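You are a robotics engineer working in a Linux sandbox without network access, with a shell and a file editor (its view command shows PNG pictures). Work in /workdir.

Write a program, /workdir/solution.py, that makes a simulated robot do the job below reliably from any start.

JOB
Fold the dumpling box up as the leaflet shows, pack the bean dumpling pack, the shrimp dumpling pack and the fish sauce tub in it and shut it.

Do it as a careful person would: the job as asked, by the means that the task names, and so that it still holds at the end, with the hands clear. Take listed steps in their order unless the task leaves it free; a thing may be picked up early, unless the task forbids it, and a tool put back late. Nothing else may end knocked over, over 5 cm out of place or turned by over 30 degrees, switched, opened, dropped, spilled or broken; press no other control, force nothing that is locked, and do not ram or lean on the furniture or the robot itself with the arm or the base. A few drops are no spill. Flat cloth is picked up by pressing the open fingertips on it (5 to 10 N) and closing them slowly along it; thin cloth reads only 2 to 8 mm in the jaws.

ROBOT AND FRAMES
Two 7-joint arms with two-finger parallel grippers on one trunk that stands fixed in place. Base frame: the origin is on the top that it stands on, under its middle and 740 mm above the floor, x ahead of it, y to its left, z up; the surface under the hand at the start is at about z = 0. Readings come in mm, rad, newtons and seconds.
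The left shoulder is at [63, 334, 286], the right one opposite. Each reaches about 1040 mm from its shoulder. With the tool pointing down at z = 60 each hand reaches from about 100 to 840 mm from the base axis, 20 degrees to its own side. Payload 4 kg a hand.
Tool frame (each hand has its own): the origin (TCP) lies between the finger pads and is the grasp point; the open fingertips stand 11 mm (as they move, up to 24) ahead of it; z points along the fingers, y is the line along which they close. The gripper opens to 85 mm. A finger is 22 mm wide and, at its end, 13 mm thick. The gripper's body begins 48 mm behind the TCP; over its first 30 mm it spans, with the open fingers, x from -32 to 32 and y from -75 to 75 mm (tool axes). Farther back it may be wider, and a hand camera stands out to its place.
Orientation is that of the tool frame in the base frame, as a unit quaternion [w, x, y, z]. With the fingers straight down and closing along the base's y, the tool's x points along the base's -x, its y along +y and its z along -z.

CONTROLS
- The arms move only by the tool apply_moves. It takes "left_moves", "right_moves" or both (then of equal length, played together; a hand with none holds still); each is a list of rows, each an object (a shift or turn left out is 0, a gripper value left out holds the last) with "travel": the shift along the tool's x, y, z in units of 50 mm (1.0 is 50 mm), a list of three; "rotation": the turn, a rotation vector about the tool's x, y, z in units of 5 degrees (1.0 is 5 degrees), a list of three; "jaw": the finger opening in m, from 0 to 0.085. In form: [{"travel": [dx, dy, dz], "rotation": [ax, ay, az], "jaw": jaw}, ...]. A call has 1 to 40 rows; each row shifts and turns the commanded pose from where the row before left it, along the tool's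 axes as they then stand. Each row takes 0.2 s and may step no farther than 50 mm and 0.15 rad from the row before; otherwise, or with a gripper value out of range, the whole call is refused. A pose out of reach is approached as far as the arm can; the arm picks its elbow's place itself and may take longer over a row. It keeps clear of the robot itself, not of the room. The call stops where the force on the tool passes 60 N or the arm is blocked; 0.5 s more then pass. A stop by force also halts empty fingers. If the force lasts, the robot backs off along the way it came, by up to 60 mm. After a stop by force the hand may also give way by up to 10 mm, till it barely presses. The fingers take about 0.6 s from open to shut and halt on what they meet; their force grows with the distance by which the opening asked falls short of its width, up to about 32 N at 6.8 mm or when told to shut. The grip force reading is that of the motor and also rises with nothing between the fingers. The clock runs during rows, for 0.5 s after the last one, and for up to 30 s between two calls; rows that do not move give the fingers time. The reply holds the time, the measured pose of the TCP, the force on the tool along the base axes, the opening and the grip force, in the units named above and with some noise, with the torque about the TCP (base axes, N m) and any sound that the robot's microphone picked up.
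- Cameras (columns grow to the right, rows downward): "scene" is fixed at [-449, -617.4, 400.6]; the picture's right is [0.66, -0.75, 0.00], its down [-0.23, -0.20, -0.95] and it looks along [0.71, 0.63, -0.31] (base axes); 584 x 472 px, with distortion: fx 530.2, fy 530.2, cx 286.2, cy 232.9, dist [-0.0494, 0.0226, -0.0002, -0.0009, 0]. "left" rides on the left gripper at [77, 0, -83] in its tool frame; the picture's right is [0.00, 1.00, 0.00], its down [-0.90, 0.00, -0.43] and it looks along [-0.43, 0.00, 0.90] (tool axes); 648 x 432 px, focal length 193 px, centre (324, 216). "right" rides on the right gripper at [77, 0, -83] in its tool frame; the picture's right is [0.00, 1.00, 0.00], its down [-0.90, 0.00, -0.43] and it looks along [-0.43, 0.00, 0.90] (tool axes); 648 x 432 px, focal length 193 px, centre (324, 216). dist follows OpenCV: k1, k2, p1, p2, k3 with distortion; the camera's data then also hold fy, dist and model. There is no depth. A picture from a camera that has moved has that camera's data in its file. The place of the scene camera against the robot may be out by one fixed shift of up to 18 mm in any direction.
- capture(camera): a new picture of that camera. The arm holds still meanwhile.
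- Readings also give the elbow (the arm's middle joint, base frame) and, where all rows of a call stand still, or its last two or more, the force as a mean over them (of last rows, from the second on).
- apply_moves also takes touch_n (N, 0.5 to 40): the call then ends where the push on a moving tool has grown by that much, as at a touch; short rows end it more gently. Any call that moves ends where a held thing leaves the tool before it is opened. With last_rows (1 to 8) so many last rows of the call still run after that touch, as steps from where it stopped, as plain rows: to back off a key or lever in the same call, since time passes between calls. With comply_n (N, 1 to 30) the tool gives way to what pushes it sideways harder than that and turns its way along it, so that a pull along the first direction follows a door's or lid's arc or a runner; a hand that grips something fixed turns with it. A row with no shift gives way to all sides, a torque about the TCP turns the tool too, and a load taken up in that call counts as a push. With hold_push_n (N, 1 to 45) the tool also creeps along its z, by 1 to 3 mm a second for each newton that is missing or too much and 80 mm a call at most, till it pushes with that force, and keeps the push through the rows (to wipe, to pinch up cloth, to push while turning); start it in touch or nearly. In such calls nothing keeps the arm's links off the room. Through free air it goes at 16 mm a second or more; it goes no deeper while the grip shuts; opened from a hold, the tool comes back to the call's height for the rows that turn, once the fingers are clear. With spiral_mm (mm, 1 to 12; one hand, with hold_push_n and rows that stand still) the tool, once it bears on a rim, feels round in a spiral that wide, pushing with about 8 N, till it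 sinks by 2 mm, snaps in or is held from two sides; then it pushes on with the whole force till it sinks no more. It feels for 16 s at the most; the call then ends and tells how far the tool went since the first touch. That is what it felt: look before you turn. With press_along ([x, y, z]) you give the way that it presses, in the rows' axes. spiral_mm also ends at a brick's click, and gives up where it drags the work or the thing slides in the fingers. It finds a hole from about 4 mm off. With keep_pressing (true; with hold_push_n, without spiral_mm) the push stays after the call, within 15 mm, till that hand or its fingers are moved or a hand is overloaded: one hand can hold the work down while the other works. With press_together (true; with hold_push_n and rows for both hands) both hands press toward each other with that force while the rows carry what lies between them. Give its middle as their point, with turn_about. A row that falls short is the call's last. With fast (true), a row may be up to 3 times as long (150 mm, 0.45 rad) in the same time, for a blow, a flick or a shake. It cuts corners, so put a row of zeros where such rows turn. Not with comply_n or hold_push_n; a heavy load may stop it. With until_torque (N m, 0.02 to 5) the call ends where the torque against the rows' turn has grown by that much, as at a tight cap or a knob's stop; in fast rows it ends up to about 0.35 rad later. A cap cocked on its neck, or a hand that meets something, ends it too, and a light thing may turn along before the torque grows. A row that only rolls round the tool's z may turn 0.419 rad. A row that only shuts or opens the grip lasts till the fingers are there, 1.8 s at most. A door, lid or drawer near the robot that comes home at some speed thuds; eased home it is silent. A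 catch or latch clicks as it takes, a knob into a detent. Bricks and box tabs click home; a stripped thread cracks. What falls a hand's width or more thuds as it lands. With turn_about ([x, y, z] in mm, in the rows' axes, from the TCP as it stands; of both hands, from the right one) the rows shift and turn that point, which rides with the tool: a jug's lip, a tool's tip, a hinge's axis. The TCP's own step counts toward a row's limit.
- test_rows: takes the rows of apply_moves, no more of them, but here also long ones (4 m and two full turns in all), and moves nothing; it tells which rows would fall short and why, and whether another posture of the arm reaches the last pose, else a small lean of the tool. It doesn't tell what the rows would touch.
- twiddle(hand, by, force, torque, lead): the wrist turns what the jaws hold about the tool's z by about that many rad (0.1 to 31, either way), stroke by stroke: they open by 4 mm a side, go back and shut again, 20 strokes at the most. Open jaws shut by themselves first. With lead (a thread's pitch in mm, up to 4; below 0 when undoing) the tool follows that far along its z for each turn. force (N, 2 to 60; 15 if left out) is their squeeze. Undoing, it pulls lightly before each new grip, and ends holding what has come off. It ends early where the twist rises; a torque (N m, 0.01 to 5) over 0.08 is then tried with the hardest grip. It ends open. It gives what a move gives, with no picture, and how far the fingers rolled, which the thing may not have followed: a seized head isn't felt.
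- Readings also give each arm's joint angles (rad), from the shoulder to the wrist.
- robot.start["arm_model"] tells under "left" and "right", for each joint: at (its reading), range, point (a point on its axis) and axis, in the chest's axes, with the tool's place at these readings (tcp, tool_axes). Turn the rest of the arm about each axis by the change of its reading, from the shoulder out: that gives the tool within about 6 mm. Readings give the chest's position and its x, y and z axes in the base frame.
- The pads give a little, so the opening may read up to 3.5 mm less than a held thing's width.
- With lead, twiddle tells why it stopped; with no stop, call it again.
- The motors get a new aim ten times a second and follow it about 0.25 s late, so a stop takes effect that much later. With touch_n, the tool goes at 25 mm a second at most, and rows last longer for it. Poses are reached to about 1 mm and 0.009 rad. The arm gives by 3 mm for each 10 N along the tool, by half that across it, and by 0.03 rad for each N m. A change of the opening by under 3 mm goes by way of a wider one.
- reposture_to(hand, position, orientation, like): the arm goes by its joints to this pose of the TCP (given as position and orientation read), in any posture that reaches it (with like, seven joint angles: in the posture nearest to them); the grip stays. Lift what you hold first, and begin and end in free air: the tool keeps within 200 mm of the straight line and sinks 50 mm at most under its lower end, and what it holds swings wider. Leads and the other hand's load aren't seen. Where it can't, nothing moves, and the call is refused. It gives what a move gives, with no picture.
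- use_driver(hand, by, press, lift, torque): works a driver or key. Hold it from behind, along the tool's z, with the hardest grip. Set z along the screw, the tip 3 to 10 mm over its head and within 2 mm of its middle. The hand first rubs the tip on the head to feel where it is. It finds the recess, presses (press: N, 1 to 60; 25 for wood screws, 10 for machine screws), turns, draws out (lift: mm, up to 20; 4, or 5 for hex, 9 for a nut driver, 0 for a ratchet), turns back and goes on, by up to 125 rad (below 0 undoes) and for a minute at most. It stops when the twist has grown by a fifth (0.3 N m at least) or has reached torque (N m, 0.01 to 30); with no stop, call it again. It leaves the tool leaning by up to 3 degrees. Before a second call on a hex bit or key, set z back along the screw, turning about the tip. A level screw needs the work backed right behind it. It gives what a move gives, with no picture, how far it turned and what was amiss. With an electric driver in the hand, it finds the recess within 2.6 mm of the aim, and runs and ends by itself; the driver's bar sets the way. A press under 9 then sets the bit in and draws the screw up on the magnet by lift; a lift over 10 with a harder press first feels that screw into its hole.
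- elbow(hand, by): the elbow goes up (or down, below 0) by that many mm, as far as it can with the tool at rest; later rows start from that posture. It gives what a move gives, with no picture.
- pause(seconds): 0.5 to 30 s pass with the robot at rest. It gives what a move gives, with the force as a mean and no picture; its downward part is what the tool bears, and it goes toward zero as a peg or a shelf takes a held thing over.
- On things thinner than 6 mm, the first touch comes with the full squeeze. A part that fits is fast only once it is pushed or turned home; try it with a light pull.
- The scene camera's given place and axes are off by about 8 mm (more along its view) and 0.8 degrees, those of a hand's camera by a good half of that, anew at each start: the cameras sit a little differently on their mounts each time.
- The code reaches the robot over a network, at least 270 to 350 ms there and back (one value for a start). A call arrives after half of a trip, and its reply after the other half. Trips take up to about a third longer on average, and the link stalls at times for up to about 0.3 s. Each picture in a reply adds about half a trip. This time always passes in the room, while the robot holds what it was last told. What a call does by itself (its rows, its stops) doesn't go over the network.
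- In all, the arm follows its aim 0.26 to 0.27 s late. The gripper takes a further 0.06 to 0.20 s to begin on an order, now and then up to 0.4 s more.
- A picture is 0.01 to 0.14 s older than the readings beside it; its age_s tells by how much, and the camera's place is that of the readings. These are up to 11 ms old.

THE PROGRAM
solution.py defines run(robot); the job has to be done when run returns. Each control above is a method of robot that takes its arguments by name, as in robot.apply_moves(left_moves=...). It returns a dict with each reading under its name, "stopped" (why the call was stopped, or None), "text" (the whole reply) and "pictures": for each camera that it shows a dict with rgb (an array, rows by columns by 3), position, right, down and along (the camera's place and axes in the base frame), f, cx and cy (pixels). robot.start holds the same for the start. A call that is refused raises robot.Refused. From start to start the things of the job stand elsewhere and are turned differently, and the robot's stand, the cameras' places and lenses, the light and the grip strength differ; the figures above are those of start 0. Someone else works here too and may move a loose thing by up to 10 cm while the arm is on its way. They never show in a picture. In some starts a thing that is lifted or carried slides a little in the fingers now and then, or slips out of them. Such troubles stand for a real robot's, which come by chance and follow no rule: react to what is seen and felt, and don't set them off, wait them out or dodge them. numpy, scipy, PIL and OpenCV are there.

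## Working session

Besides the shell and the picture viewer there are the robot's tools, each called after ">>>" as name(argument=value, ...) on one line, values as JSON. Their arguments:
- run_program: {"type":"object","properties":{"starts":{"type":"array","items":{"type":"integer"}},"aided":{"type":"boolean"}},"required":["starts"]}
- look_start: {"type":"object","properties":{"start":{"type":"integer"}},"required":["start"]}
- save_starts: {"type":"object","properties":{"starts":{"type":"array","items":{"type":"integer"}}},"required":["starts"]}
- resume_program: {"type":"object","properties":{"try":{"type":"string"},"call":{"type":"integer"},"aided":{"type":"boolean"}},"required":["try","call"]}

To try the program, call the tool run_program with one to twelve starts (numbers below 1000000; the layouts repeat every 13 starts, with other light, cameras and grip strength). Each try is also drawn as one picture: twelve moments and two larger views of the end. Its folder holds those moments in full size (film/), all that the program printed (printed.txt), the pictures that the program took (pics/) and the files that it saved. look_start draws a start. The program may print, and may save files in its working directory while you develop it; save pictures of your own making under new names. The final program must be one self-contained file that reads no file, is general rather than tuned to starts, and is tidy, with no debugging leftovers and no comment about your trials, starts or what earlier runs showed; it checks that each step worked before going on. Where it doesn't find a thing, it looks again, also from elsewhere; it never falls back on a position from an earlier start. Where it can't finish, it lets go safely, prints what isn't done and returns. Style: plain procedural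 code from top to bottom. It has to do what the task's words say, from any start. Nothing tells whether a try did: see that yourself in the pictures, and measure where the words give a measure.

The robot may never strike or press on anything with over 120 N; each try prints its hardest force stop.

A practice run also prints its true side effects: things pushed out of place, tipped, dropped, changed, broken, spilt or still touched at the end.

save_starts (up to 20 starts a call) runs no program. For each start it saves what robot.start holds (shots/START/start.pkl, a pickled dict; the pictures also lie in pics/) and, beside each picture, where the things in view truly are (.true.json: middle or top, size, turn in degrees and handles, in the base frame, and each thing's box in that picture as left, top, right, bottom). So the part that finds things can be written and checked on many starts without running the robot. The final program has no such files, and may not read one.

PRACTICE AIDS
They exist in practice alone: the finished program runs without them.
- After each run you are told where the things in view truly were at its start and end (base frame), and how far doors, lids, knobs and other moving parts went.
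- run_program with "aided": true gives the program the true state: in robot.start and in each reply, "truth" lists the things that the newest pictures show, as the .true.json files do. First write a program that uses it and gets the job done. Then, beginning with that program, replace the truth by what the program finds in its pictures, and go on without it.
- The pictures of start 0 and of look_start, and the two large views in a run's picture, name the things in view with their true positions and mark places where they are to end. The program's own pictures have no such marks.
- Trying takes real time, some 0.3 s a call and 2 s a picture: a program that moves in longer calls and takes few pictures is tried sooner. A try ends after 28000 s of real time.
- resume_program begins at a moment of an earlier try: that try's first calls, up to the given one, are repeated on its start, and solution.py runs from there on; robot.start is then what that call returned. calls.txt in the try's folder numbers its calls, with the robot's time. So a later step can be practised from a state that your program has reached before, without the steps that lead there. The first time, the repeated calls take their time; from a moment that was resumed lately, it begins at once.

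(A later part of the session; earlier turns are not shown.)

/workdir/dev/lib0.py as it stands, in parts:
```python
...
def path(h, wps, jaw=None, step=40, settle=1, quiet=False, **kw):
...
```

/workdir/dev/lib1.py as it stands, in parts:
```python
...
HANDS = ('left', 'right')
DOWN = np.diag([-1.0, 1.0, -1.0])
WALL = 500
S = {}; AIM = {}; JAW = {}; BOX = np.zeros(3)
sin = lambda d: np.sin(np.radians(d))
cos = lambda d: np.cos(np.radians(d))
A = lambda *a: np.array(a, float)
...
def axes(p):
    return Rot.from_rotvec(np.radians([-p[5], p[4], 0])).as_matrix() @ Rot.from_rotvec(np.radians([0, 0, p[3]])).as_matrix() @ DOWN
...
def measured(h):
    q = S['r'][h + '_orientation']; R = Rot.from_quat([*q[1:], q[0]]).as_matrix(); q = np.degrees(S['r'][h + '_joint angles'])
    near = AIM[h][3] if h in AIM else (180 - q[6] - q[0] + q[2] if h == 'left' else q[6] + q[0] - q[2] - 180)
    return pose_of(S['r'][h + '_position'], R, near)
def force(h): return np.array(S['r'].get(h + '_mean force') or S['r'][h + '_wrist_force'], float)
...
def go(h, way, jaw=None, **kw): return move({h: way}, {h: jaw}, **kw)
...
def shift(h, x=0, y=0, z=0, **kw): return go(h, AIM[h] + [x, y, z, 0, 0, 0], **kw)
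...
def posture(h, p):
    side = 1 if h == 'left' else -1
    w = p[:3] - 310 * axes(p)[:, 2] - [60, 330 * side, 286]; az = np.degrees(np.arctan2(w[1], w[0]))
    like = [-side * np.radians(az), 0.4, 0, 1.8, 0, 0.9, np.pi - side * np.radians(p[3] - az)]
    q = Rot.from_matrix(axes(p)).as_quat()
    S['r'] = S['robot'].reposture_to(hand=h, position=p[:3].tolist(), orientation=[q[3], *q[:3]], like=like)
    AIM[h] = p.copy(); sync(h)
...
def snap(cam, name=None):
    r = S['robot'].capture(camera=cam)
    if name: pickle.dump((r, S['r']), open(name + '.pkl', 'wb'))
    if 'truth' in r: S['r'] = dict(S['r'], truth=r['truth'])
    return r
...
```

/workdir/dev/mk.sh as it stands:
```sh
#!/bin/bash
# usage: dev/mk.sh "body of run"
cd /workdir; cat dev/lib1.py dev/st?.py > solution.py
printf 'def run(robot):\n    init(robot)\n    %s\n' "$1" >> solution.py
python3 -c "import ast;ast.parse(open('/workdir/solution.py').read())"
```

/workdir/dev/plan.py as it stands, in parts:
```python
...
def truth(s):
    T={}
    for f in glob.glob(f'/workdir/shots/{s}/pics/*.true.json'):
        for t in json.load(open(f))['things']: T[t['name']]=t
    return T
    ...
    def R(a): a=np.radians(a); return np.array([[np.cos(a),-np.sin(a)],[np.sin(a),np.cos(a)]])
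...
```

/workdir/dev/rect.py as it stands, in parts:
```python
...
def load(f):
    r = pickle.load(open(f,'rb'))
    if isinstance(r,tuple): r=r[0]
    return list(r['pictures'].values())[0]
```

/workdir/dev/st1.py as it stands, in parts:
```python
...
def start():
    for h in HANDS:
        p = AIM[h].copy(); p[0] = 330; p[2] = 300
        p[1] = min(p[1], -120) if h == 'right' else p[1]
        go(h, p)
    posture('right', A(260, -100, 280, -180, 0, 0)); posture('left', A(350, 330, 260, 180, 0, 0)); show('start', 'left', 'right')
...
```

```bash
cd /workdir; sed -E 's/ (lbe|lfe|rbe|rfe|low|row|liw|riw)=[0-9]+//g; s/ q\[[^]]*\]//g' runs/040_start0/printed.txt | cut -c1-220 | head -34
```

```text
press 71 t529 bw=83 fw=88 lwt=85 l=5 rwt=85 tf=1 ([433.0, 346.0, 1.0], 0.0, 0) | l [ -3.3 -82.9  95.3] e[1.7 0.1 0.8] F[-1.   1.8  6.6] g0.0 
press 69 t530 bw=83 fw=88 lwt=85 l=5 rwt=88 tf=1 ([433.0, 346.0, 1.0], 0.0, 0) | l [ -3.2 -82.8  95. ] e[1.8 0.2 2.5] F[-3.1  0.9 12.9] g0.0 
NOTE ['heard: click, click']
press 67 t532 bw=84 fw=88 lwt=85 l=5 rwt=88 tf=1 ([434.0, 346.0, 1.0], 0.0, 0) | l [ -3.1 -82.7  94.9] e[1.9 0.3 4.4] F[-4.2  0.6 16. ] g0.0 ['heard: click, click']
press 71 t538 bw=84 fw=88 llw=1 lwt=87 l=5 rwt=88 tf=1 ([434.0, 346.0, 1.0], 0.0, 0) | l [-3.7 83.8 95.4] e[1.3 0.8 0.9] F[-1.6 -0.5  7.1] g0.0 
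NOTE ['heard: click, click']
press 69 t539 bw=84 fw=88 llw=1 lwt=88 l=5 rwt=88 tf=1 ([434.0, 346.0, 1.0], 0.0, 0) | l [-3.6 83.7 95.3] e[1.4 0.7 2.8] F[-3.9  0.1 13.6] g0.0 ['heard: click, click']
take t554 bw=84 fw=89 lwt=88 l=6 rwt=88 ([436.0, 346.0, 1.0], 0.0, 0) | r [-52.5 -55.5  70.5] e[1.  0.7 1.9] F[-0.3  0.4  0.3] g2.3 
half t563 fw=89 llw=99 lwt=88 l=4 rwt=88 ([373.0, 346.0, 1.0], 0.0, 0) | l [ 12.6  99.5 126.5] e[ 1.2 -1.4 -2.4] F[0.1 0.1 0.4] g0.0 
rest t565 bw=87 fw=89 llw=50 lwt=88 rwt=88 ([373.0, 346.0, 1.0], 0.0, 0) 
half again t567 fw=89 llw=97 lwt=88 l=2 rwt=88 ([373.0, 346.0, 1.0], 0.0, 0) 
waited t629 fw=90 llw=96 lwt=88 rwt=88 ([374.0, 345.0, 1.0], 0.0, 0) | l [ 13.  100.7 126.6] e[ 1.6 -0.2 -2.3] F[ 0.   0.4 -0.1] g0.0 
rest t631 bw=87 fw=90 llw=55 lwt=88 rwt=88 ([374.0, 345.0, 1.0], 0.0, 0) 
flat t640 fw=91 llw=172 lwt=88 rwt=88 ([446.0, 345.0, 1.0], 0.0, 0) | l [ 28.3  53.5 124.6] e[-3.2  2.2 -3. ] F[-11.9   5.5   2.5] g0.0 | r [-52.6 -56.3  69.2] e[-2.1 -0.1  0.6] F[-6.1 -1.4  2.8] g2.3 
wing t644 bw=90 fw=91 llw=93 lwt=88 rwt=88 tf=2 ([446.0, 345.0, 1.0], 0.0, 0) | l [ 13.5 140.1 179.3] e[ 2.1 -0.8 -1.6] F[ 1.1 -0.6 -0.1] g0.0 
take t654 bw=90 fw=91 llw=92 lwt=97 rwt=88 ([445.0, 345.0, 1.0], 0.0, 0) | l [-53.4  65.2  65.5] e[0.1 0.5 0.1] F[-1.6  0.9 11. ] g2.1 
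half t674 fw=91 llw=92 lwt=97 rlw=80 rwt=94 ([373.0, 347.0, 5.0], 0.0, 2) | r [  19.2 -103.7  131.1] e[ 7.9 -5.4  1. ] F[  4.9 -12.7   4.2] g0.0 
flat t681 fw=91 llw=93 lwt=97 rlw=172 rwt=96 ([446.0, 345.0, 3.0], 0.0, 1) | r [ 27.6 -46.9 129.2] e[-4.1  1.4  0.5] F[-7.1 -4.5  1.9] g0.0 | l [-52.8  65.1  65.2] e[-2.3  0.4 -0.2] F[-10.1   5.    8.8] g2.1 
wing t685 bw=90 fw=91 llw=93 lwt=97 l=5 rlw=93 rwt=96 ([446.0, 345.0, 3.0], 0.0, 1) | r [  13.2 -137.   182. ] e[ 1.9  1.3 -0.1] F[ 0.6  0.6 -0.5] g0.0 
tuck pinch t696 bw=85 fw=91 llw=93 lwt=97 l=-2 rlw=93 rwt=96 tf=20 ([365.0, 344.0, 4.0], 0.0, 2) | r [ 60.8 -25.  221.2] e[ 0.3  1.3 -3.8] F[-1.1 -0.1 -0. ] g2.0 
bent t700 bw=85 fw=91 llw=92 lwt=97 l=2 rlw=93 rwt=96 tf=61 ([364.0, 344.0, 4.0], 0.0, 2) | r [ 28.7 -24.7 201.8] e[0.8 1.6 0.8] F[-1.  -2.8  0.6] g2.0 
rest t708 bw=85 fw=90 llw=92 lwt=97 l=2 rlw=93 tf=25 ([365.0, 344.0, 3.0], 0.0, 1) | r [ 39.8 -48.9 268.9] e[2.2 3.2 0.3] F[-1.1 -0.5  0.3] g30.4 
tuck 50 55 t717 bw=85 fw=90 llw=92 lwt=97 l=15 rlw=93 tf=38 ([364.0, 344.0, 3.0], 0.0, 1) | r [ 15.5 -26.8 229.6] e[1.1 3.2 0. ] F[ 1.1  0.8 -0.4] g0.0 
tuck 58 85 t720 bw=85 fw=90 llw=92 lwt=97 l=19 rlw=93 rwt=96 tf=58 ([364.0, 344.0, 2.0], 0.0, 0) | r [ 12.1 -27.2 206.8] e[0.6 2.7 0.2] F[ 0.3 -0.6  1.8] g0.0 
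tuck 70 98 t721 bw=85 fw=90 llw=92 lwt=97 l=13 rlw=93 rwt=96 tf=90 ([364.0, 344.0, 2.0], 0.0, 0) | r [ 22.5 -27.  197. ] e[-0.3  2.9  1.3] F[-0.8 -0.6  2.6] g0.0 
tucked t724 bw=85 fw=90 llw=92 lwt=97 l=6 rwt=96 tf=45 ([364.0, 344.0, 2.0], 0.0, 1) | r [-39.2 -67.6 273.3] e[ 0.5  2.4 -0.2] F[-0.2  0.2 -0.3] g0.0 
ready t738 fw=90 llw=92 lwt=96 l=7 rlw=93 rwt=96 tf=44 ([380.0, 342.0, 1.0], -5.0, 0) | l [ 88.5  25.1 167.1] e[-1.3 -3.  -2.8] F[-0.4 -0.4  0.5] g0.3 | r [-82.1  -0.9  37.1] e[1.8 2.8 1.4] F[-0.3 -0.1  1.2] g0.0 
lid t744 fw=90 llw=92 lwt=96 l=46 rlw=93 rwt=96 tf=44 ([443.0, 342.0, 1.0], 2.0, 0) | l [  0.4  26.7 150.8] e[ 1.8 -1.4 -1.5] F[ 0.7 -0.7  0.6] g0.3 | r [-80.2  -1.7  35.9] e[1.2 2.  0.2] F[-2.2  0.6  0.6] g0.0 
aside t751 bw=90 fw=90 llw=92 lwt=96 l=46 rlw=93 rwt=96 tf=44 ([443.0, 342.0, 1.0], 2.0, 0) 
t2 t755 fw=90 llw=92 lwt=96 l=58 rlw=93 rwt=96 tf=108 ([443.0, 342.0, 1.0], 2.0, 0) | l [  0.3  26.9 150.8] e[ 1.7 -1.2 -1.5] F[0.1 0.1 0.3] g0.3 | r [-67.1 -35.8 100.7] e[1.7 2.  0.3] F[-1.3  0.2  0.8] g0.0 
in 54 t756 fw=90 llw=92 lwt=96 l=58 rlw=93 rwt=96 tf=108 ([443.0, 342.0, 1.0], 2.0, 0) | l [ -3.8  27.2 142.9] e[ 1.5 -0.9 -2.8] F[-0.1  0.1 -0.2] g0.3 | r [-67.  -35.8 100.9] e[1.8 2.  0.5] F[-1.1 -0.5  1.2] g0.0 
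in 58 t758 fw=90 llw=92 lwt=96 l=58 rlw=93 rwt=96 tf=108 ([443.0, 342.0, 1.0], 2.0, 0) | l [ -7.4  27.5 139.3] e[ 1.2 -0.6 -1.7] F[ 0.1  0.1 -0.2] g0.3 | r [-67.  -35.8 100.9] e[1.8 2.  0.5] F[-1.2 -0.3  1.2] g0.0 
in 62 t760 fw=90 llw=92 lwt=96 l=60 rlw=93 rwt=96 tf=108 ([442.0, 343.0, 1.0], 2.0, 0) | l [-10.5  28.1 134.6] e[ 1.  -0.  -1.5] F[1.9 0.  1.2] g0.3 | r [-67.  -35.3  99.5] e[ 1.8  2.5 -0.9] F[-1.7 -0.4 -0.4] g0.0 
in 66 t761 fw=90 llw=92 lwt=96 l=64 rlw=93 rwt=96 tf=108 ([442.0, 343.0, 1.0], 2.0, 0) | l [-12.8  27.5 129.8] e[ 1.3 -0.6 -1.2] F[0.5 1.2 2.4] g0.3 | r [-67.1 -35.1  99.6] e[ 1.7  2.7 -0.8] F[-1.9  0.5 -0.7] g0.0 
```

```bash
cd /workdir
grep -n NOTE runs/040_start0/printed.txt; cat dev/plan.py dev/rect.py; ls shots
```

```text
3:NOTE ['heard: click, click']
6:NOTE ['heard: click, click']
import json, numpy as np, cv2, glob
def truth(s):
    T={}
    for f in glob.glob(f'/workdir/shots/{s}/pics/*.true.json'):
        for t in json.load(open(f))['things']: T[t['name']]=t
    return T
half=[(-121.5,0),(-121.5,107),(-110,131),(-55,131),(-53.5,86),(-53.5,225.5),(53.5,225.5),(53.5,86),(55,131),(110,131),(121.5,107),(121.5,78),(135,110),(165,138),(190,138),(226,80),(226,72),(288,72),(288,0)]
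OUT=np.array(half+[(u,-v) for u,v in half[::-1]])
def draw(s,sc=0.42):
    T=truth(s); W,H=int(1100*sc),int(700*sc)
    im=np.full((H,W,3),255,np.uint8)
    P=lambda p:np.round(np.stack([(550-np.array(p)[...,1])*sc,(560-np.array(p)[...,0])*sc],-1)).astype(np.int32)
    for x in range(-100,600,100): cv2.line(im,tuple(P((x,600))),tuple(P((x,-600))),(225,225,225))
    for y in range(-500,600,100): cv2.line(im,tuple(P((-200,y))),tuple(P((600,y))),(225,225,225))
    for c,r in (((60,330),50),((60,-330),50),((-10,0),50)): cv2.circle(im,tuple(P(c)),int(r*sc),(90,90,90),-1)
    def R(a): a=np.radians(a); return np.array([[np.cos(a),-np.sin(a)],[np.sin(a),np.cos(a)]])
    for n,t in T.items():
        if n=='dumpling box': cv2.polylines(im,[P(OUT@R(t['yaw']+90).T+t['centre'][:2])],True,(30,80,140),1)
        elif 'size' in t and 'centre' in t:
            a,b=t['size'][:2]; q=np.array([(a,b),(a,-b),(-a,-b),(-a,b)])/2
            cv2.polylines(im,[P(q@R(t['yaw']).T+t['centre'][:2])],True,(0,140,0) if 'pack' in n else (200,0,0),1)
    cv2.putText(im,str(s),(5,20),0,0.7,(0,0,255),2)
    return im
if __name__=='__main__':
    ims=[draw(s) for s in range(13)]+[draw(0)*0]*2
    cv2.imwrite('/workdir/tmp/a.png',np.vstack([np.hstack(ims[i:i+3]) for i in range(0,15,3)]))
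import numpy as np, cv2, pickle
def proj(p, X):
    d = X - p['position']; z = d@p['along']
    return np.stack([p['cx']+p['f']*(d@p['right'])/z, p['cy']+p['f']*(d@p['down'])/z], -1)
def rectify(p, o, ex, ey, w, h, s=2):
    u, v = np.meshgrid(np.arange(int(w*s))/s, np.arange(int(h*s))/s)
    X = np.array(o,float)+u[...,None]*np.array(ex,float)+v[...,None]*np.array(ey,float)
    m = proj(p, X).astype(np.float32)
    return cv2.remap(p['rgb'][...,::-1], m[...,0], m[...,1], cv2.INTER_CUBIC)
def load(f):
    r = pickle.load(open(f,'rb'))
    if isinstance(r,tuple): r=r[0]
    return list(r['pictures'].values())[0]
0
1
10
11
12
2
3
4
5
6
7
8
9
```

View /workdir/runs/040_start0/film.png

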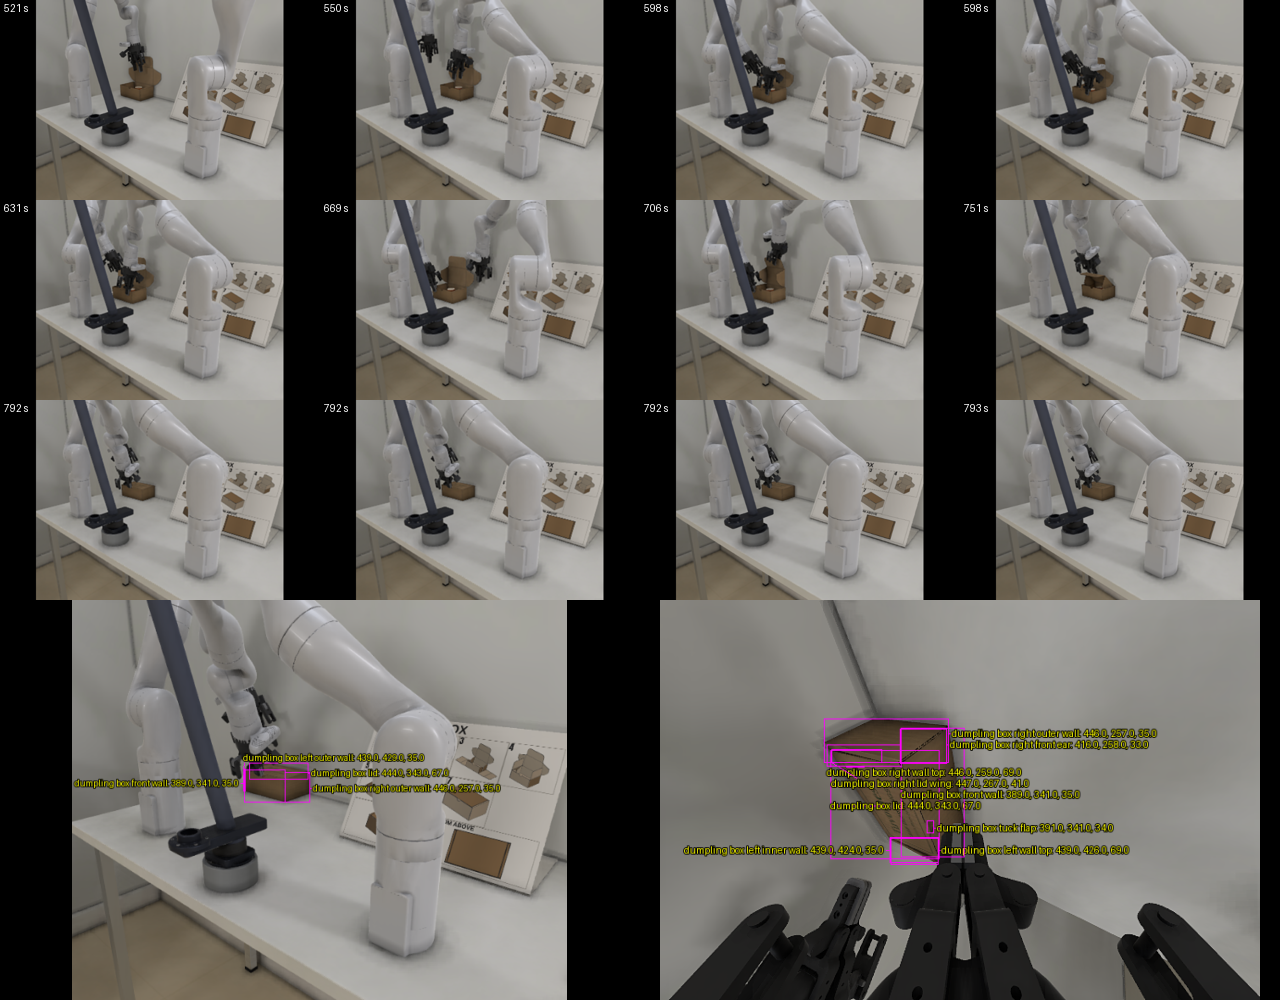

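```bash
cd /workdir; python3 dev/plan.py; python3 - <<'E'
import sys; sys.path.insert(0,'dev')
from plan import *
for s in range(13):
    T=truth(s); f=lambda n:(*[int(x) for x in T[n]['centre'][:2]],int(T[n]['yaw'])) if n in T else None
    l=T['leaflet']; a=np.radians(l['yaw']); R=np.array([[np.cos(a),-np.sin(a)],[np.sin(a),np.cos(a)]])
    print(s,'box',f('dumpling box'),'leaf corner',np.round(R@[-210,-96.5]+l['centre'][:2]),l['yaw'],'b',f('bean dumpling pack'),'s',f('shrimp dumpling pack'),'t',f('fish sauce tub'))
E
```

```text
0 box (168, 161, -90) leaf corner [294. -20.] -89.0 b (183, -280, 75) s (122, -185, 179) t (15, -201, -102)
1 box (123, 165, -99) leaf corner [277. -71.] -95.0 b (178, -255, 60) s (78, -226, 120) t (164, -104, -105)
2 box (70, 164, -109) leaf corner [246.   4.] -90.0 b (114, -64, -71) s (121, -166, -157) t (9, -230, -99)
3 box (93, 164, -108) leaf corner [282.   5.] -92.0 b (168, -77, 36) s (79, -206, -174) t (215, 63, 164)
4 box (51, 160, -54) leaf corner [248. -20.] -85.0 b (43, -212, 77) s (182, -133, -177) t (148, -301, 4)
5 box (178, 130, -75) leaf corner [301. -62.] -95.0 b (21, -162, 168) s (146, -169, 118) t (162, -319, 122)
6 box (188, 171, -80) leaf corner [291. -67.] -92.0 b (177, -291, 169) s (179, -102, 48) t (183, -201, 3)
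7 box (93, 166, -87) leaf corner [270. -82.] -93.0 b (34, -218, 121) s (172, -230, -20) t (198, -25, -121)
8 box (74, 175, -97) leaf corner [302. -35.] -93.0 b (161, -211, 97) s (18, -190, 109) t (140, -99, 84)
9 box (150, 163, -70) leaf corner [281.  -5.] -92.0 b (8, -183, -171) s (190, -103, 21) t (102, -209, 138)
10 box (144, 151, -105) leaf corner [300. -66.] -90.0 b (27, -220, -80) s (147, -188, 92) t (236, -163, 120)
11 box (188, 205, -79) leaf corner [301.  69.] -91.0 b (66, -217, 157) s (113, -58, 48) t (206, -122, 9)
12 box (103, 153, -83) leaf corner [287. -20.] -89.0 b (156, -285, -176) s (110, -155, -179) t (203, -127, 0)
```

View /workdir/tmp/a.png

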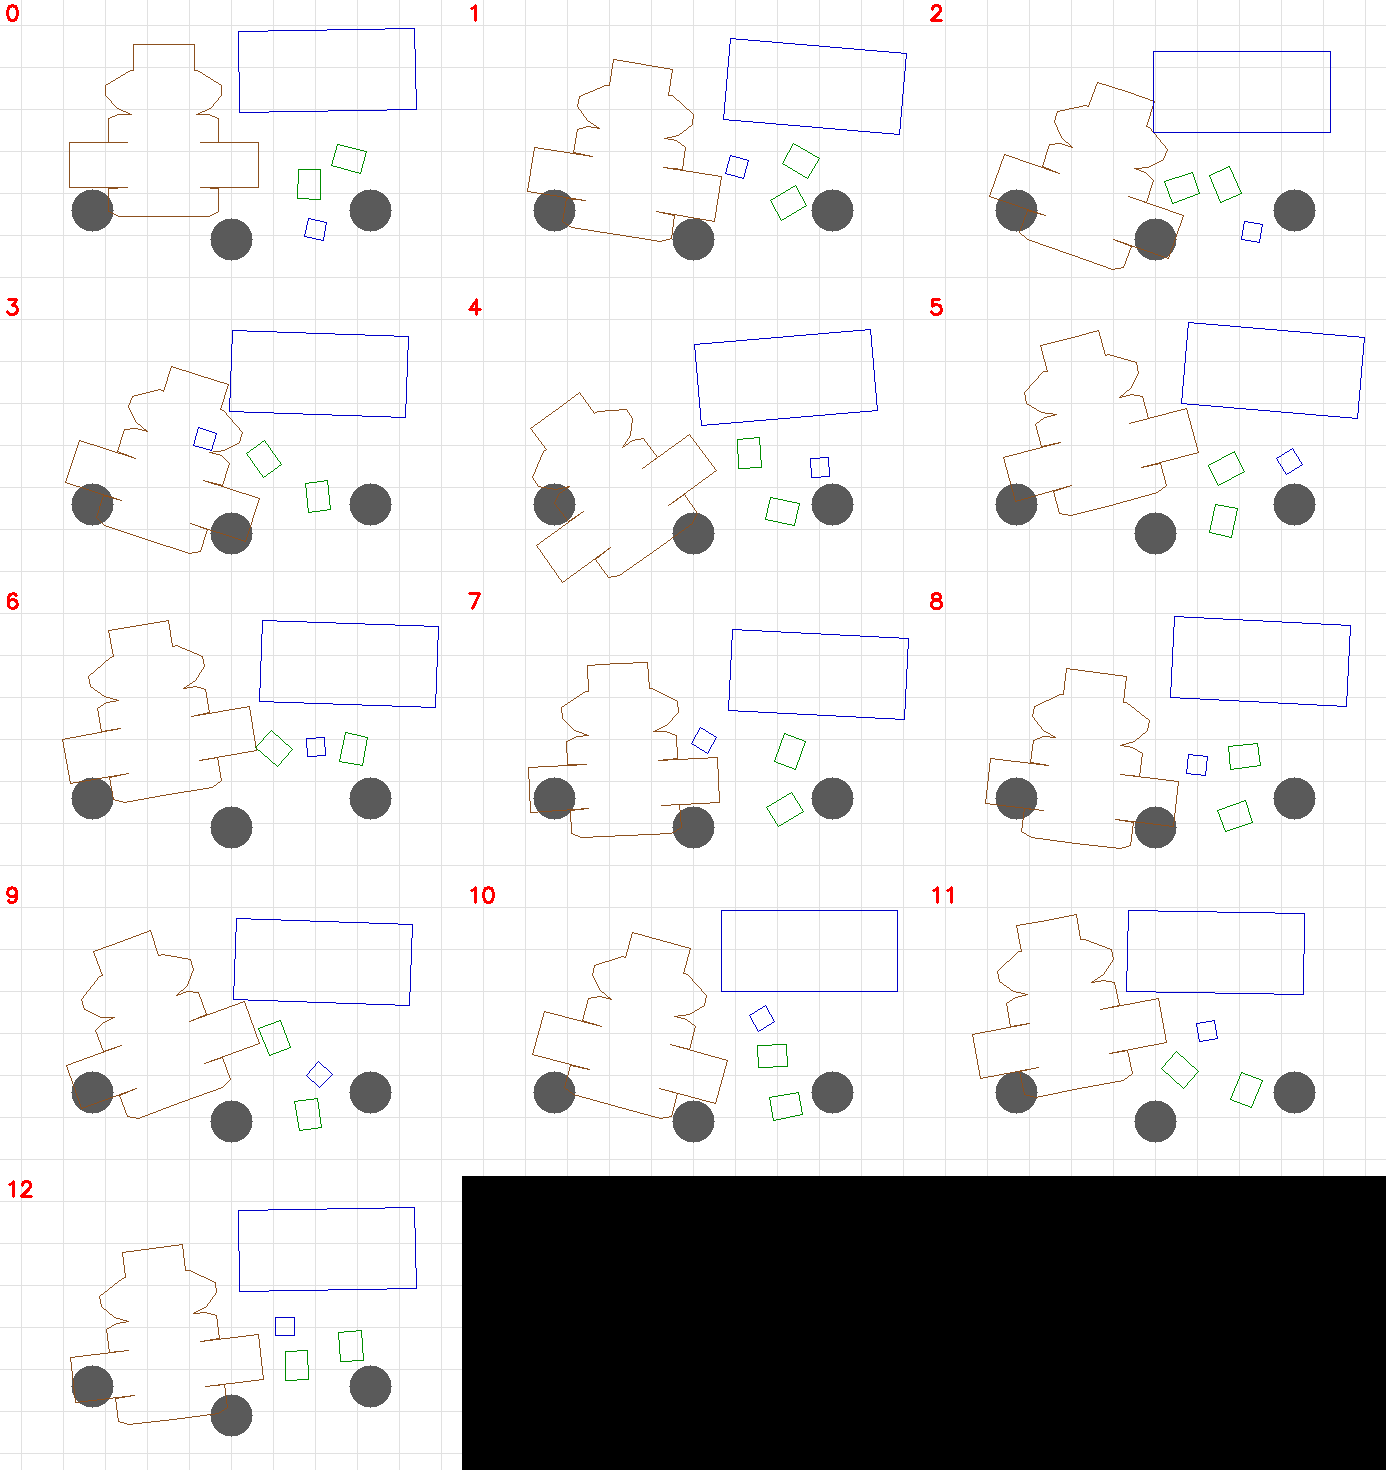

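```bash
cd /workdir; for r in 020_start4 021_start4 022_start0 026_start0; do echo $r; grep -E '^(drag|start|base|near|home|carry|away|pinch|ear|front|rear|lear| edge)' runs/$r/printed.txt | sed -E 's/ q\[[^]]*\]//g' | cut -c1-250; done
```

```text
020_start4
drag t26  ([144.0, 156.0, 1.0], 16.0, 0) | r [ 172.7 -144.8   12.7] e[ 0.9 -0.3  1.2] F[-1.2  0.5  3.4] g85.5 
drag t36  ([181.0, 139.0, 1.0], 6.0, 0) | r [122.9 -47.3  12.8] e[ 0.3 -0.3  1.4] F[-0.7  1.1  3. ] g85.5 
drag t46  ([183.0, 138.0, 1.0], 6.0, 0) | r [93.9 -1.9 12.7] e[-0.3  1.2  1.3] F[-1.2  0.4  4. ] g85.5 
drag t55  ([185.0, 137.0, 1.0], 4.0, 0) | r [92.2 -3.3 12.7] e[ 0.1 -0.3  1.3] F[-0.4  0.8  3.9] g85.5 
 edge 5.1 0.0 t82  ([185.0, 137.0, 1.0], 4.0, 0) | r [-131.6   -0.2   23.6] e[-3.1 -0.4  0.8] F[-5.  -1.   2.9] g29.5 
 edge 7.8 -2.7 t84  ([186.0, 137.0, 1.0], 4.0, 0) | r [-131.4   -0.2   23.6] e[-5.6 -0.6  0.8] F[-7.7 -1.8  3.2] g29.5 
front t106 fw=76 ([187.0, 136.0, 1.0], 4.0, 0) | r [-76.2  -0.8 131.2] e[ 0.6 -0.7  0.4] F[-0.9 -0.3 -0.3] g29.5 
 edge -0.3 0.0 t131  ([187.0, 136.0, 1.0], 4.0, 0) | r [  79.4 -137.4   35.9] e[-0.7  0.9  0.6] F[0.3 0.3 0.1] g0.1 
 edge 0.3 -3.0 t133  ([187.0, 136.0, 1.0], 4.0, 0) | r [  80.1 -133.8   35.3] e[-0.   1.5 -0. ] F[ 0.1 -0.3  0.2] g0.1 
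 edge -0.1 -6.0 t135  ([187.0, 136.0, 1.0], 4.0, 0) | r [  79.5 -130.8   35.4] e[-0.6  1.5  0.1] F[0.  0.1 0. ] g0.1 
 edge -0.0 -9.0 t137  ([187.0, 136.0, 1.0], 4.0, 0) | r [  79.1 -128.    35.8] e[-1.   1.2  0.5] F[-0.1  0.  -0.4] g0.1 
rear t160  ([187.0, 136.0, 1.0], 4.0, 0) | r [ 79.5 -95.9 124. ] e[-0.6  1.4  0.7] F[ 0.4  0.3 -0.3] g0.1 
021_start4
start t17  ([51.0, 160.0, 1.0], 36.0, 0) | l [349.9 329.8 259.5] e[0. 0. 0.] F[-0.1 -0.4 -0.5] g85.2 | r [ 260.3 -100.4  280.4] e[ 0.1 -0.1  0. ] F[ 0.9 -0.2  0.3] g85.5 
drag t31  ([160.0, 171.0, 1.0], 12.0, 0) | r [ 182.2 -163.5   12.2] e[-0.5  0.9  1.8] F[-1.5  0.7  5.9] g86.1 
drag t41  ([186.0, 138.0, 1.0], 6.0, 0) | r [108.9 -57.5  12.7] e[-0.2 -0.5  2.2] F[-0.3  0.   2.9] g85.4 
drag t51  ([185.0, 137.0, 1.0], 5.0, 0) | r [89.7 -2.7 12.7] e[0.7 0.4 1.1] F[1.  0.7 2.6] g85.4 
drag t60  ([185.0, 136.0, 1.0], 5.0, 0) | r [90.5  0.3 12.7] e[0.2 0.5 1.4] F[ 0.1 -0.1  3. ] g85.4 
 edge 2.1 5.6 z-2.0 x0.5 t92  ([185.0, 136.0, 1.0], 5.0, 0) | r [-132.7   -0.3   23.5] e[-3.7 -0.7  1.5] F[-5.6 -0.5  3.3] g29.9 
front t107 fw=75 ([185.0, 136.0, 1.0], 5.0, 1) | r [-78.8  -0.7 129.8] e[ 1.3 -0.6 -0.2] F[0.4 0.  0.2] g29.6 
 edge 2.5 6.6 z-0.5 x0.5 t141  ([185.0, 136.0, 1.0], 5.0, 0) | r [  80.4 -143.5   24. ] e[ 0.8 -4.6  0.5] F[ 0.7 -6.6  7.2] g0.0 
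rear t155 rbe=93 ([185.0, 136.0, 1.0], 5.0, 0) | r [  80.  -111.4  110.7] e[ 0.1 -1.6 -0.8] F[ 0.6 -0.3  0.2] g0.0 
 edge 3.3 9.2 z2.1 x0.9 t182 fw=75 rbe=93 ([185.0, 136.0, 1.0], 5.0, 0) | l [ 85.2 143.   25. ] e[0.6 3.9 0.4] F[0.3 9.3 3. ] g0.0 
022_start0
start t20  ([168.0, 161.0, 1.0], 0.0, 0) | l [350.3 329.9 260.1] e[0. 0. 0.] F[0.2 0.  0. ] g85.2 | r [ 260.  -100.4  279.7] e[ 0.   0.2 -0.1] F[ 0.1  0.  -0.3] g85.6 
drag t33  ([182.0, 144.0, 1.0], 2.0, 0) | r [111.1 -19.3  12.8] e[2.  0.4 0.3] F[-0.1  0.1  2.7] g85.2 
drag t42  ([184.0, 138.0, 1.0], 4.0, 0) | r [90.2 -4.7 12.9] e[-2.7 -0.8  2.5] F[-0.7  0.6  2.9] g85.2 
 edge 1.7 5.9 z-2.1 x0.5 t73  ([185.0, 138.0, 1.0], 4.0, 0) | r [-131.5   -0.3   23.6] e[-2.5 -0.5  1.7] F[-5.8 -1.2  5.6] g29.6 
front t88 fw=74 ([185.0, 137.0, 1.0], 4.0, 0) | r [-78.5   0.7 132.2] e[1.4 0.8 2.3] F[ 0.  -0.2  0.7] g29.6 
 edge 1.6 7.7 z-0.3 x0.5 t125  ([186.0, 138.0, 1.0], 4.0, 0) | r [  77.1 -142.    24.9] e[ 3.5 -3.   2. ] F[ 0.2 -7.7  5.3] g0.0 
rear t140 rbe=92 ([186.0, 139.0, 1.0], 4.0, 0) | r [  77.2 -108.2  112.1] e[3.3 1.9 1.2] F[ 0.3 -0.3 -0.3] g0.0 
 edge 2.9 7.9 z4.2 x0.8 t170 rbe=92 ([187.0, 138.0, 1.0], 4.0, 0) | l [ 84.2 142.1  25.1] e[-0.2  2.9 -1.6] F[0.2 8.  0.5] g0.0 
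lear t185 fw=74 lbe=92 rbe=92 ([187.0, 138.0, 1.0], 4.0, 0) | l [ 83.1 109.6 114.5] e[-1.  -0.6 -0.2] F[-0.2 -0.4  1. ] g0.0 
ear t200 fw=74 lbe=92 rbe=90 ([187.0, 143.0, 1.0], 4.0, 0) | r [ 88.1 -77.9  31.3] e[-3.2  3.4 -0.7] F[-0.  -0.1  0. ] g2.1 
pinch t205 fw=120 lbe=92 rbe=90 ([187.0, 143.0, 1.0], 4.0, 0) | l [-24.3  43.9  49.9] e[ 1.3 -1.   0.4] F[-1.1  1.2  2.3] g2.3 
carry t208 bw=22 fw=114 lbe=92 rbe=90 ([222.0, 169.0, 1.0], 2.0, 0) | l [ 7.5 68.  52.8] e[0.9 0.6 0.6] F[ 1.8 -1.4  5.1] g2.3 | r [107.8 -62.6  42.6] e[-0.8  0.5 -1.4] F[-1.4  1.4  0.1] g2.1 
carry t211 bw=44 fw=105 lbe=92 rbe=90 ([275.0, 241.0, 1.0], 0.0, 0) | l [ 57.6 138.2  56.1] e[0.3 0.2 0.8] F[ 0.6 -2.7  4.2] g2.3 | r [145.3   5.2  47.7] e[ 0.   0.1 -1.8] F[-1.6  0.1  1. ] g2.1 
carry t214 bw=68 fw=91 lbe=92 rbe=91 ([353.0, 301.0, 1.0], 0.0, 0) | l [125.9 193.4  57.7] e[-1.2 -0.3  0.7] F[-0.9  0.6  6.9] g2.3 | r [209.   61.3  45. ] e[-0.6  0.2 -2.1] F[ 0.  -0.5  2. ] g2.1 
away t219 bw=58 fw=94 lbe=92 l=6 rbe=91 ([352.0, 301.0, 5.0], 0.0, 4) | r [-111.3 -131.6  157. ] e[-1.3 -1.6 -3. ] F[ 0.4 -0.2 -0.2] g24.8 
near t222 bw=57 fw=114 lbe=92 l=6 rbe=91 ([428.0, 302.0, 22.0], 0.0, 23) | l [-55.1  45.8  57.5] e[-1.6  0.8  0.5] F[-1.1 -0.3  7.4] g2.3 
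home t225 bw=56 fw=121 lbe=92 l=4 rbe=91 ([449.0, 302.0, 28.0], 0.0, 31) | l [-31.2  46.   57.4] e[-1.2  1.   0.4] F[-1.9 -0.6  3.6] g2.3 
026_start0
 edge 2.8 6.1 z0.2 x0.9 t182 lfe=-1 rbe=92 ([186.0, 139.0, 1.0], 3.0, 0) | l [ 84.8 143.2  25.1] e[0.4 2.6 2.3] F[1.1 6.2 3.3] g0.0 
ear t212 lbe=92 lfe=-1 rbe=90 rfe=-1 ([186.0, 137.0, 1.0], 4.0, 0) | r [ 91.4 -84.4  32.7] e[ 0.6 -1.8  0.7] F[0.  0.1 0.1] g2.1 
pinch t217 fw=120 lbe=92 lfe=-1 rbe=90 ([186.0, 137.0, 1.0], 4.0, 0) | l [-25.7  45.4  50.2] e[0.3 0.4 0.7] F[ 0.3 -0.2  1.3] g1.9 
carry t225 bw=69 fw=93 lbe=92 lfe=-1 rbe=90 rfe=-1 ([354.0, 315.0, 2.0], 0.0, 1) | l [-48.9  45.9  58.9] e[1.4 0.9 2. ] F[ 1.4 -0.9 -0.8] g1.9 | r [ 38.2 -83.   48. ] e[ 0.2 -0.5  0.9] F[-1.2  0.1  3.7] g2.1 
away t229 bw=62 fw=94 lbe=92 lfe=-1 rbe=90 rfe=-1 ([354.0, 316.0, 3.0], 0.0, 0) | r [ -49.2 -109.1  140.6] e[0.8 0.9 0.6] F[ 0.1  0.1 -1. ] g24.7 
base t239 bw=62 fw=93 lbe=92 lfe=-1 l=7 rbe=90 rfe=-1 ([354.0, 316.0, 1.0], 0.0, 0) | l [-49.5  46.3  58.3] e[0.8 1.3 1.4] F[-0.4 -0.5 -1.7] g1.9 | r [  5.2 -44.9  28.3] e[ 1.4 -0.8  0.9] F[ 0.3 -0.   2.6] g0.0 
near t242 bw=85 fw=89 lbe=92 lfe=-1 l=5 rbe=90 rfe=-1 ([440.0, 346.0, 1.0], 0.0, 0) | l [-56.3  47.   57.2] e[-0.8  2.   0.2] F[-2.  -0.8  2.9] g1.9 | r [  3.1 -45.   27.9] e[-0.7 -0.9  0.5] F[-0.5  0.2  3.1] g0.0 
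home t251 bw=90 fw=90 lbe=92 lfe=-1 l=1 rbe=90 rfe=-1 ([446.0, 345.0, 1.0], 0.0, 0) | l [-49.8  46.   57.3] e[-5.   1.   0.3] F[-7.5  1.3  0.5] g1.9 | r [  3.5 -45.4  28. ] e[-0.3 -1.3  0.6] F[ 1.6 -0.1  2.4] g0.0 
home t252 bw=90 fw=90 lbe=92 lfe=-1 l=1 rbe=90 rfe=-1 tf=1 ([446.0, 345.0, 1.0], 0.0, 0) | l [-49.4  45.8  57.4] e[-4.6  0.8  0.4] F[-7.2  1.   0.8] g1.9 
 edge 3.4 7.4 z-0.0 u-52.6 t304 bw=89 fw=90 lbe=92 lfe=172 rbe=90 rfe=104 ([446.0, 345.0, 2.0], 0.0, 1) | l [-50.8  58.2  52.9] e[-1.3  0.2  0.9] F[-2.5 -0.9  1.4] g7.5 | r [ -64.1 -134.3   23.8] e[-4.5  0.2 -0.2] F[-7.4 -1.8  5.9] g0.0 
```

```bash
cd /workdir
python3 - <<'E'
import pickle,numpy as np,cv2
np.set_printoptions(precision=2,suppress=True,linewidth=200)
ims=[]
for s in range(13):
    r=pickle.load(open(f'shots/{s}/start.pkl','rb'))
    print(s,*[np.array(r[h+k]) for h in('left','right') for k in('_position','_orientation')], np.array(r['left_joint angles'])[[0,2,6]], np.array(r['right_joint angles'])[[0,2,6]],r['chest position'][2])
    ims.append(cv2.resize(r['pictures']['left']['rgb'][...,::-1],(324,216)))
ims+= [ims[0]*0]*2
cv2.imwrite('tmp/a.png',np.vstack([np.hstack(ims[i:i+5]) for i in range(0,15,5)]))
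print({k:(v if k!='rgb' else v.shape) for k,v in r['pictures']['left'].items()}); print([k for k in r])
E
```

```text
0 [374.1  40.  254.3] [0. 0. 1. 0.] [ 354.  -293.3  337.9] [0. 0. 1. 0.] [ 0.63 -0.16  2.34] [1.95 1.17 2.29] 285.6
1 [426.6 172.  271.3] [0. 0. 1. 0.] [ 404.3 -219.7  341.2] [0. 0. 1. 0.] [-0.09 -0.66  2.52] [-0.68 -1.46  2.34] 285.6
2 [322.7 193.7 286.2] [0. 0. 1. 0.] [ 361.1 -106.   340.9] [0. 0. 1. 0.] [ 0.32 -0.15  2.67] [ 0.33 -0.38  2.44] 285.8
3 [421.1 464.5 290. ] [0. 0. 1. 0.] [376.   11.6 281.9] [0. 0. 1. 0.] [ 0.11  0.59 -2.63] [ 0.82 -0.    2.32] 285.6
4 [373.1  47.3 332.3] [ 0.  0.  1. -0.] [ 322.8 -327.8  259.4] [0. 0. 1. 0.] [ 0.42 -0.43  2.29] [-1.84 -1.19 -2.31] 285.7
5 [372.1  55.5 270.3] [0. 0. 1. 0.] [ 380.3 -258.4  329.3] [0. 0. 1. 0.] [ 0.6  -0.15  2.38] [2.15 1.32 2.25] 285.7
6 [360.8 106.5 341.1] [0. 0. 1. 0.] [ 390.1 -243.3  341.4] [0. 0. 1. 0.] [ 0.32 -0.38  2.44] [-0.82 -1.42  2.51] 285.8
7 [428.1 167.8 292.2] [0. 0. 1. 0.] [ 430.2 -162.4  312.1] [0. 0. 1. 0.] [-0.05 -0.61  2.55] [-0.13 -0.77  2.49] 285.7
8 [406.8 214.4 341.1] [0. 0. 1. 0.] [ 430.1 -163.   333.3] [0. 0. 1. 0.] [-0.1  -0.5   2.74] [-0.14 -0.78  2.5 ] 286.0
9 [407.  213.6 341.1] [0. 0. 1. 0.] [ 411.3 -206.1  341.2] [0. 0. 1. 0.] [-0.13 -0.54  2.73] [-0.58 -1.33  2.38] 285.9
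10 [359.  112.2 341.1] [0. 0. 1. 0.] [ 406.3 -215.4  331.5] [0. 0. 1. 0.] [ 0.32 -0.36  2.45] [-0.61 -1.26  2.46] 285.7
11 [432.6 329.  326.4] [0. 0. 1. 0.] [373.3 -47.1 256.7] [0. 0. 1. 0.] [ 1.04  1.44 -2.7 ] [ 0.63 -0.14  2.36] 285.9
12 [368.   78.7 329.2] [0. 0. 1. 0.] [ 400.2 -227.2  341. ] [0. 0. 1. 0.] [ 0.43 -0.32  2.39] [-0.73 -1.5   2.34] 285.9
{'position': array([291. ,  78.1, 412.3]), 'right': array([0., 1., 0.]), 'down': array([ 0.9 , -0.  ,  0.43]), 'along': array([ 0.43, -0.  , -0.9 ]), 'f': 193.1, 'cx': 324.0, 'cy': 216.0, 'age_s': 0.036, 'rgb': (432, 648, 3)}
['stopped', 'text', 'clock', 'left_position', 'left_orientation', 'left_wrist_force', 'left_wrist_torque', 'left_finger_gap', 'left_grasp_force', 'left_joint angles', 'left_elbow', 'right_position', 'right_orientation', 'right_wrist_force', 'right_wrist_torque', 'right_finger_gap', 'right_grasp_force', 'right_joint angles', 'right_elbow', 'chest position', 'chest axes', 'pictures', 'arm_model']
```

View /workdir/tmp/a.png

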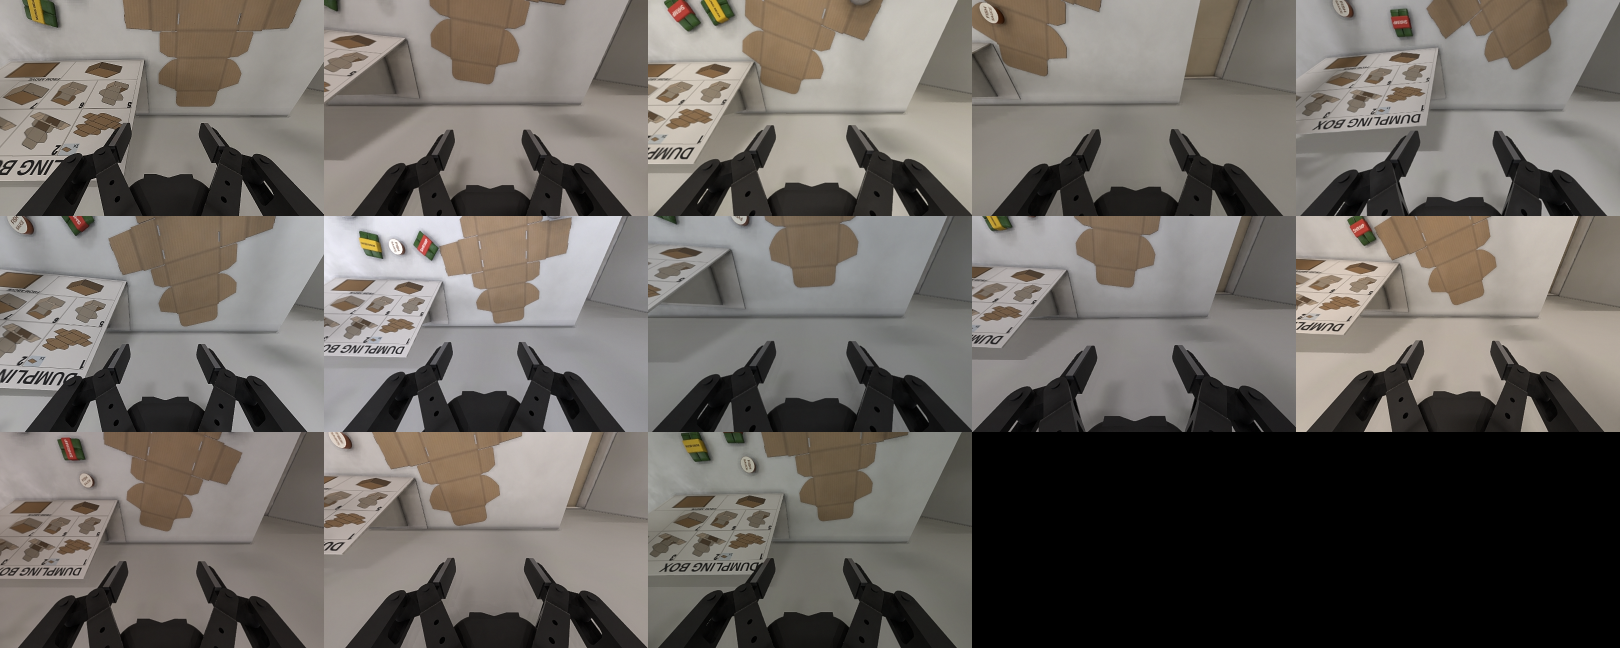

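```bash
cd /workdir; mkdir -p dev/old; cp dev/st?.py dev/lib1.py dev/old/; cat > dev/st6.py <<'E'

def err(tag):
    out = []
    for h in HANDS:
        m = measured(h); out.append('%s %s %s' % (h[0], m[:3] - AIM[h][:3], np.degrees(Rot.from_matrix(axes(m) @ axes(AIM[h]).T).as_rotvec()).round(2).tolist()))
    print(tag, 't%.0f' % S['r']['clock'], *out)
def views(tag):
    for i, p in enumerate((A(250, 190, 230, 180, 0, 0), A(230, 130, 230, 90, 0, 0), A(290, 200, 230, 0, 0, 0))):
        go('left', p, jaw=85, settle=2); snap('left', '%s%d' % (tag, i)); err('view')
def survey():
    for h in HANDS:
        p = AIM[h].copy(); p[0] = 300; p[2] = 310
        p[1] = min(p[1], -160) if h == 'right' else min(p[1], 150)
        go(h, p)
    posture('right', A(270, -330, 310, -180, 0, 0)); posture('left', A(280, 150, 280, 180, 0, 0)); err('start')
    views('a')
    go('left', A(330, 330, 130, 360, -25, 15) * [1, 1, 1, 1, 1, 1] + [40, 60, 0, 0, 0, 0], jaw=0, settle=3); err('pre')
    r = shift('left', x=160, touch_n=3, step=10); p = measured('left'); R = axes(p)
    print('wall', max((p[:3] + R @ A(a, b, 24))[0] for a in (-11, 11) for b in (-13, 13)), force('left'), r['stopped'])
    shift('left', x=-60, settle=2); err('after')
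    go('left', [A(300, 200, 220, 240, 0, 0), A(200, -60, 220, 180, 0, 0)], jaw=85, settle=2); snap('left', 'i0'); err('items')
    go('left', A(340, 400, 260, 180, 0, 0), settle=2); err('back')
    go('right', A(250, 100, 230, -180, 0, 0), settle=2); snap('right', 'r0'); err('right')
E
dev/mk.sh "survey()"; sed -i 's/^WALL = 500/WALL = 600/' solution.py
```

```text
(no output)
```

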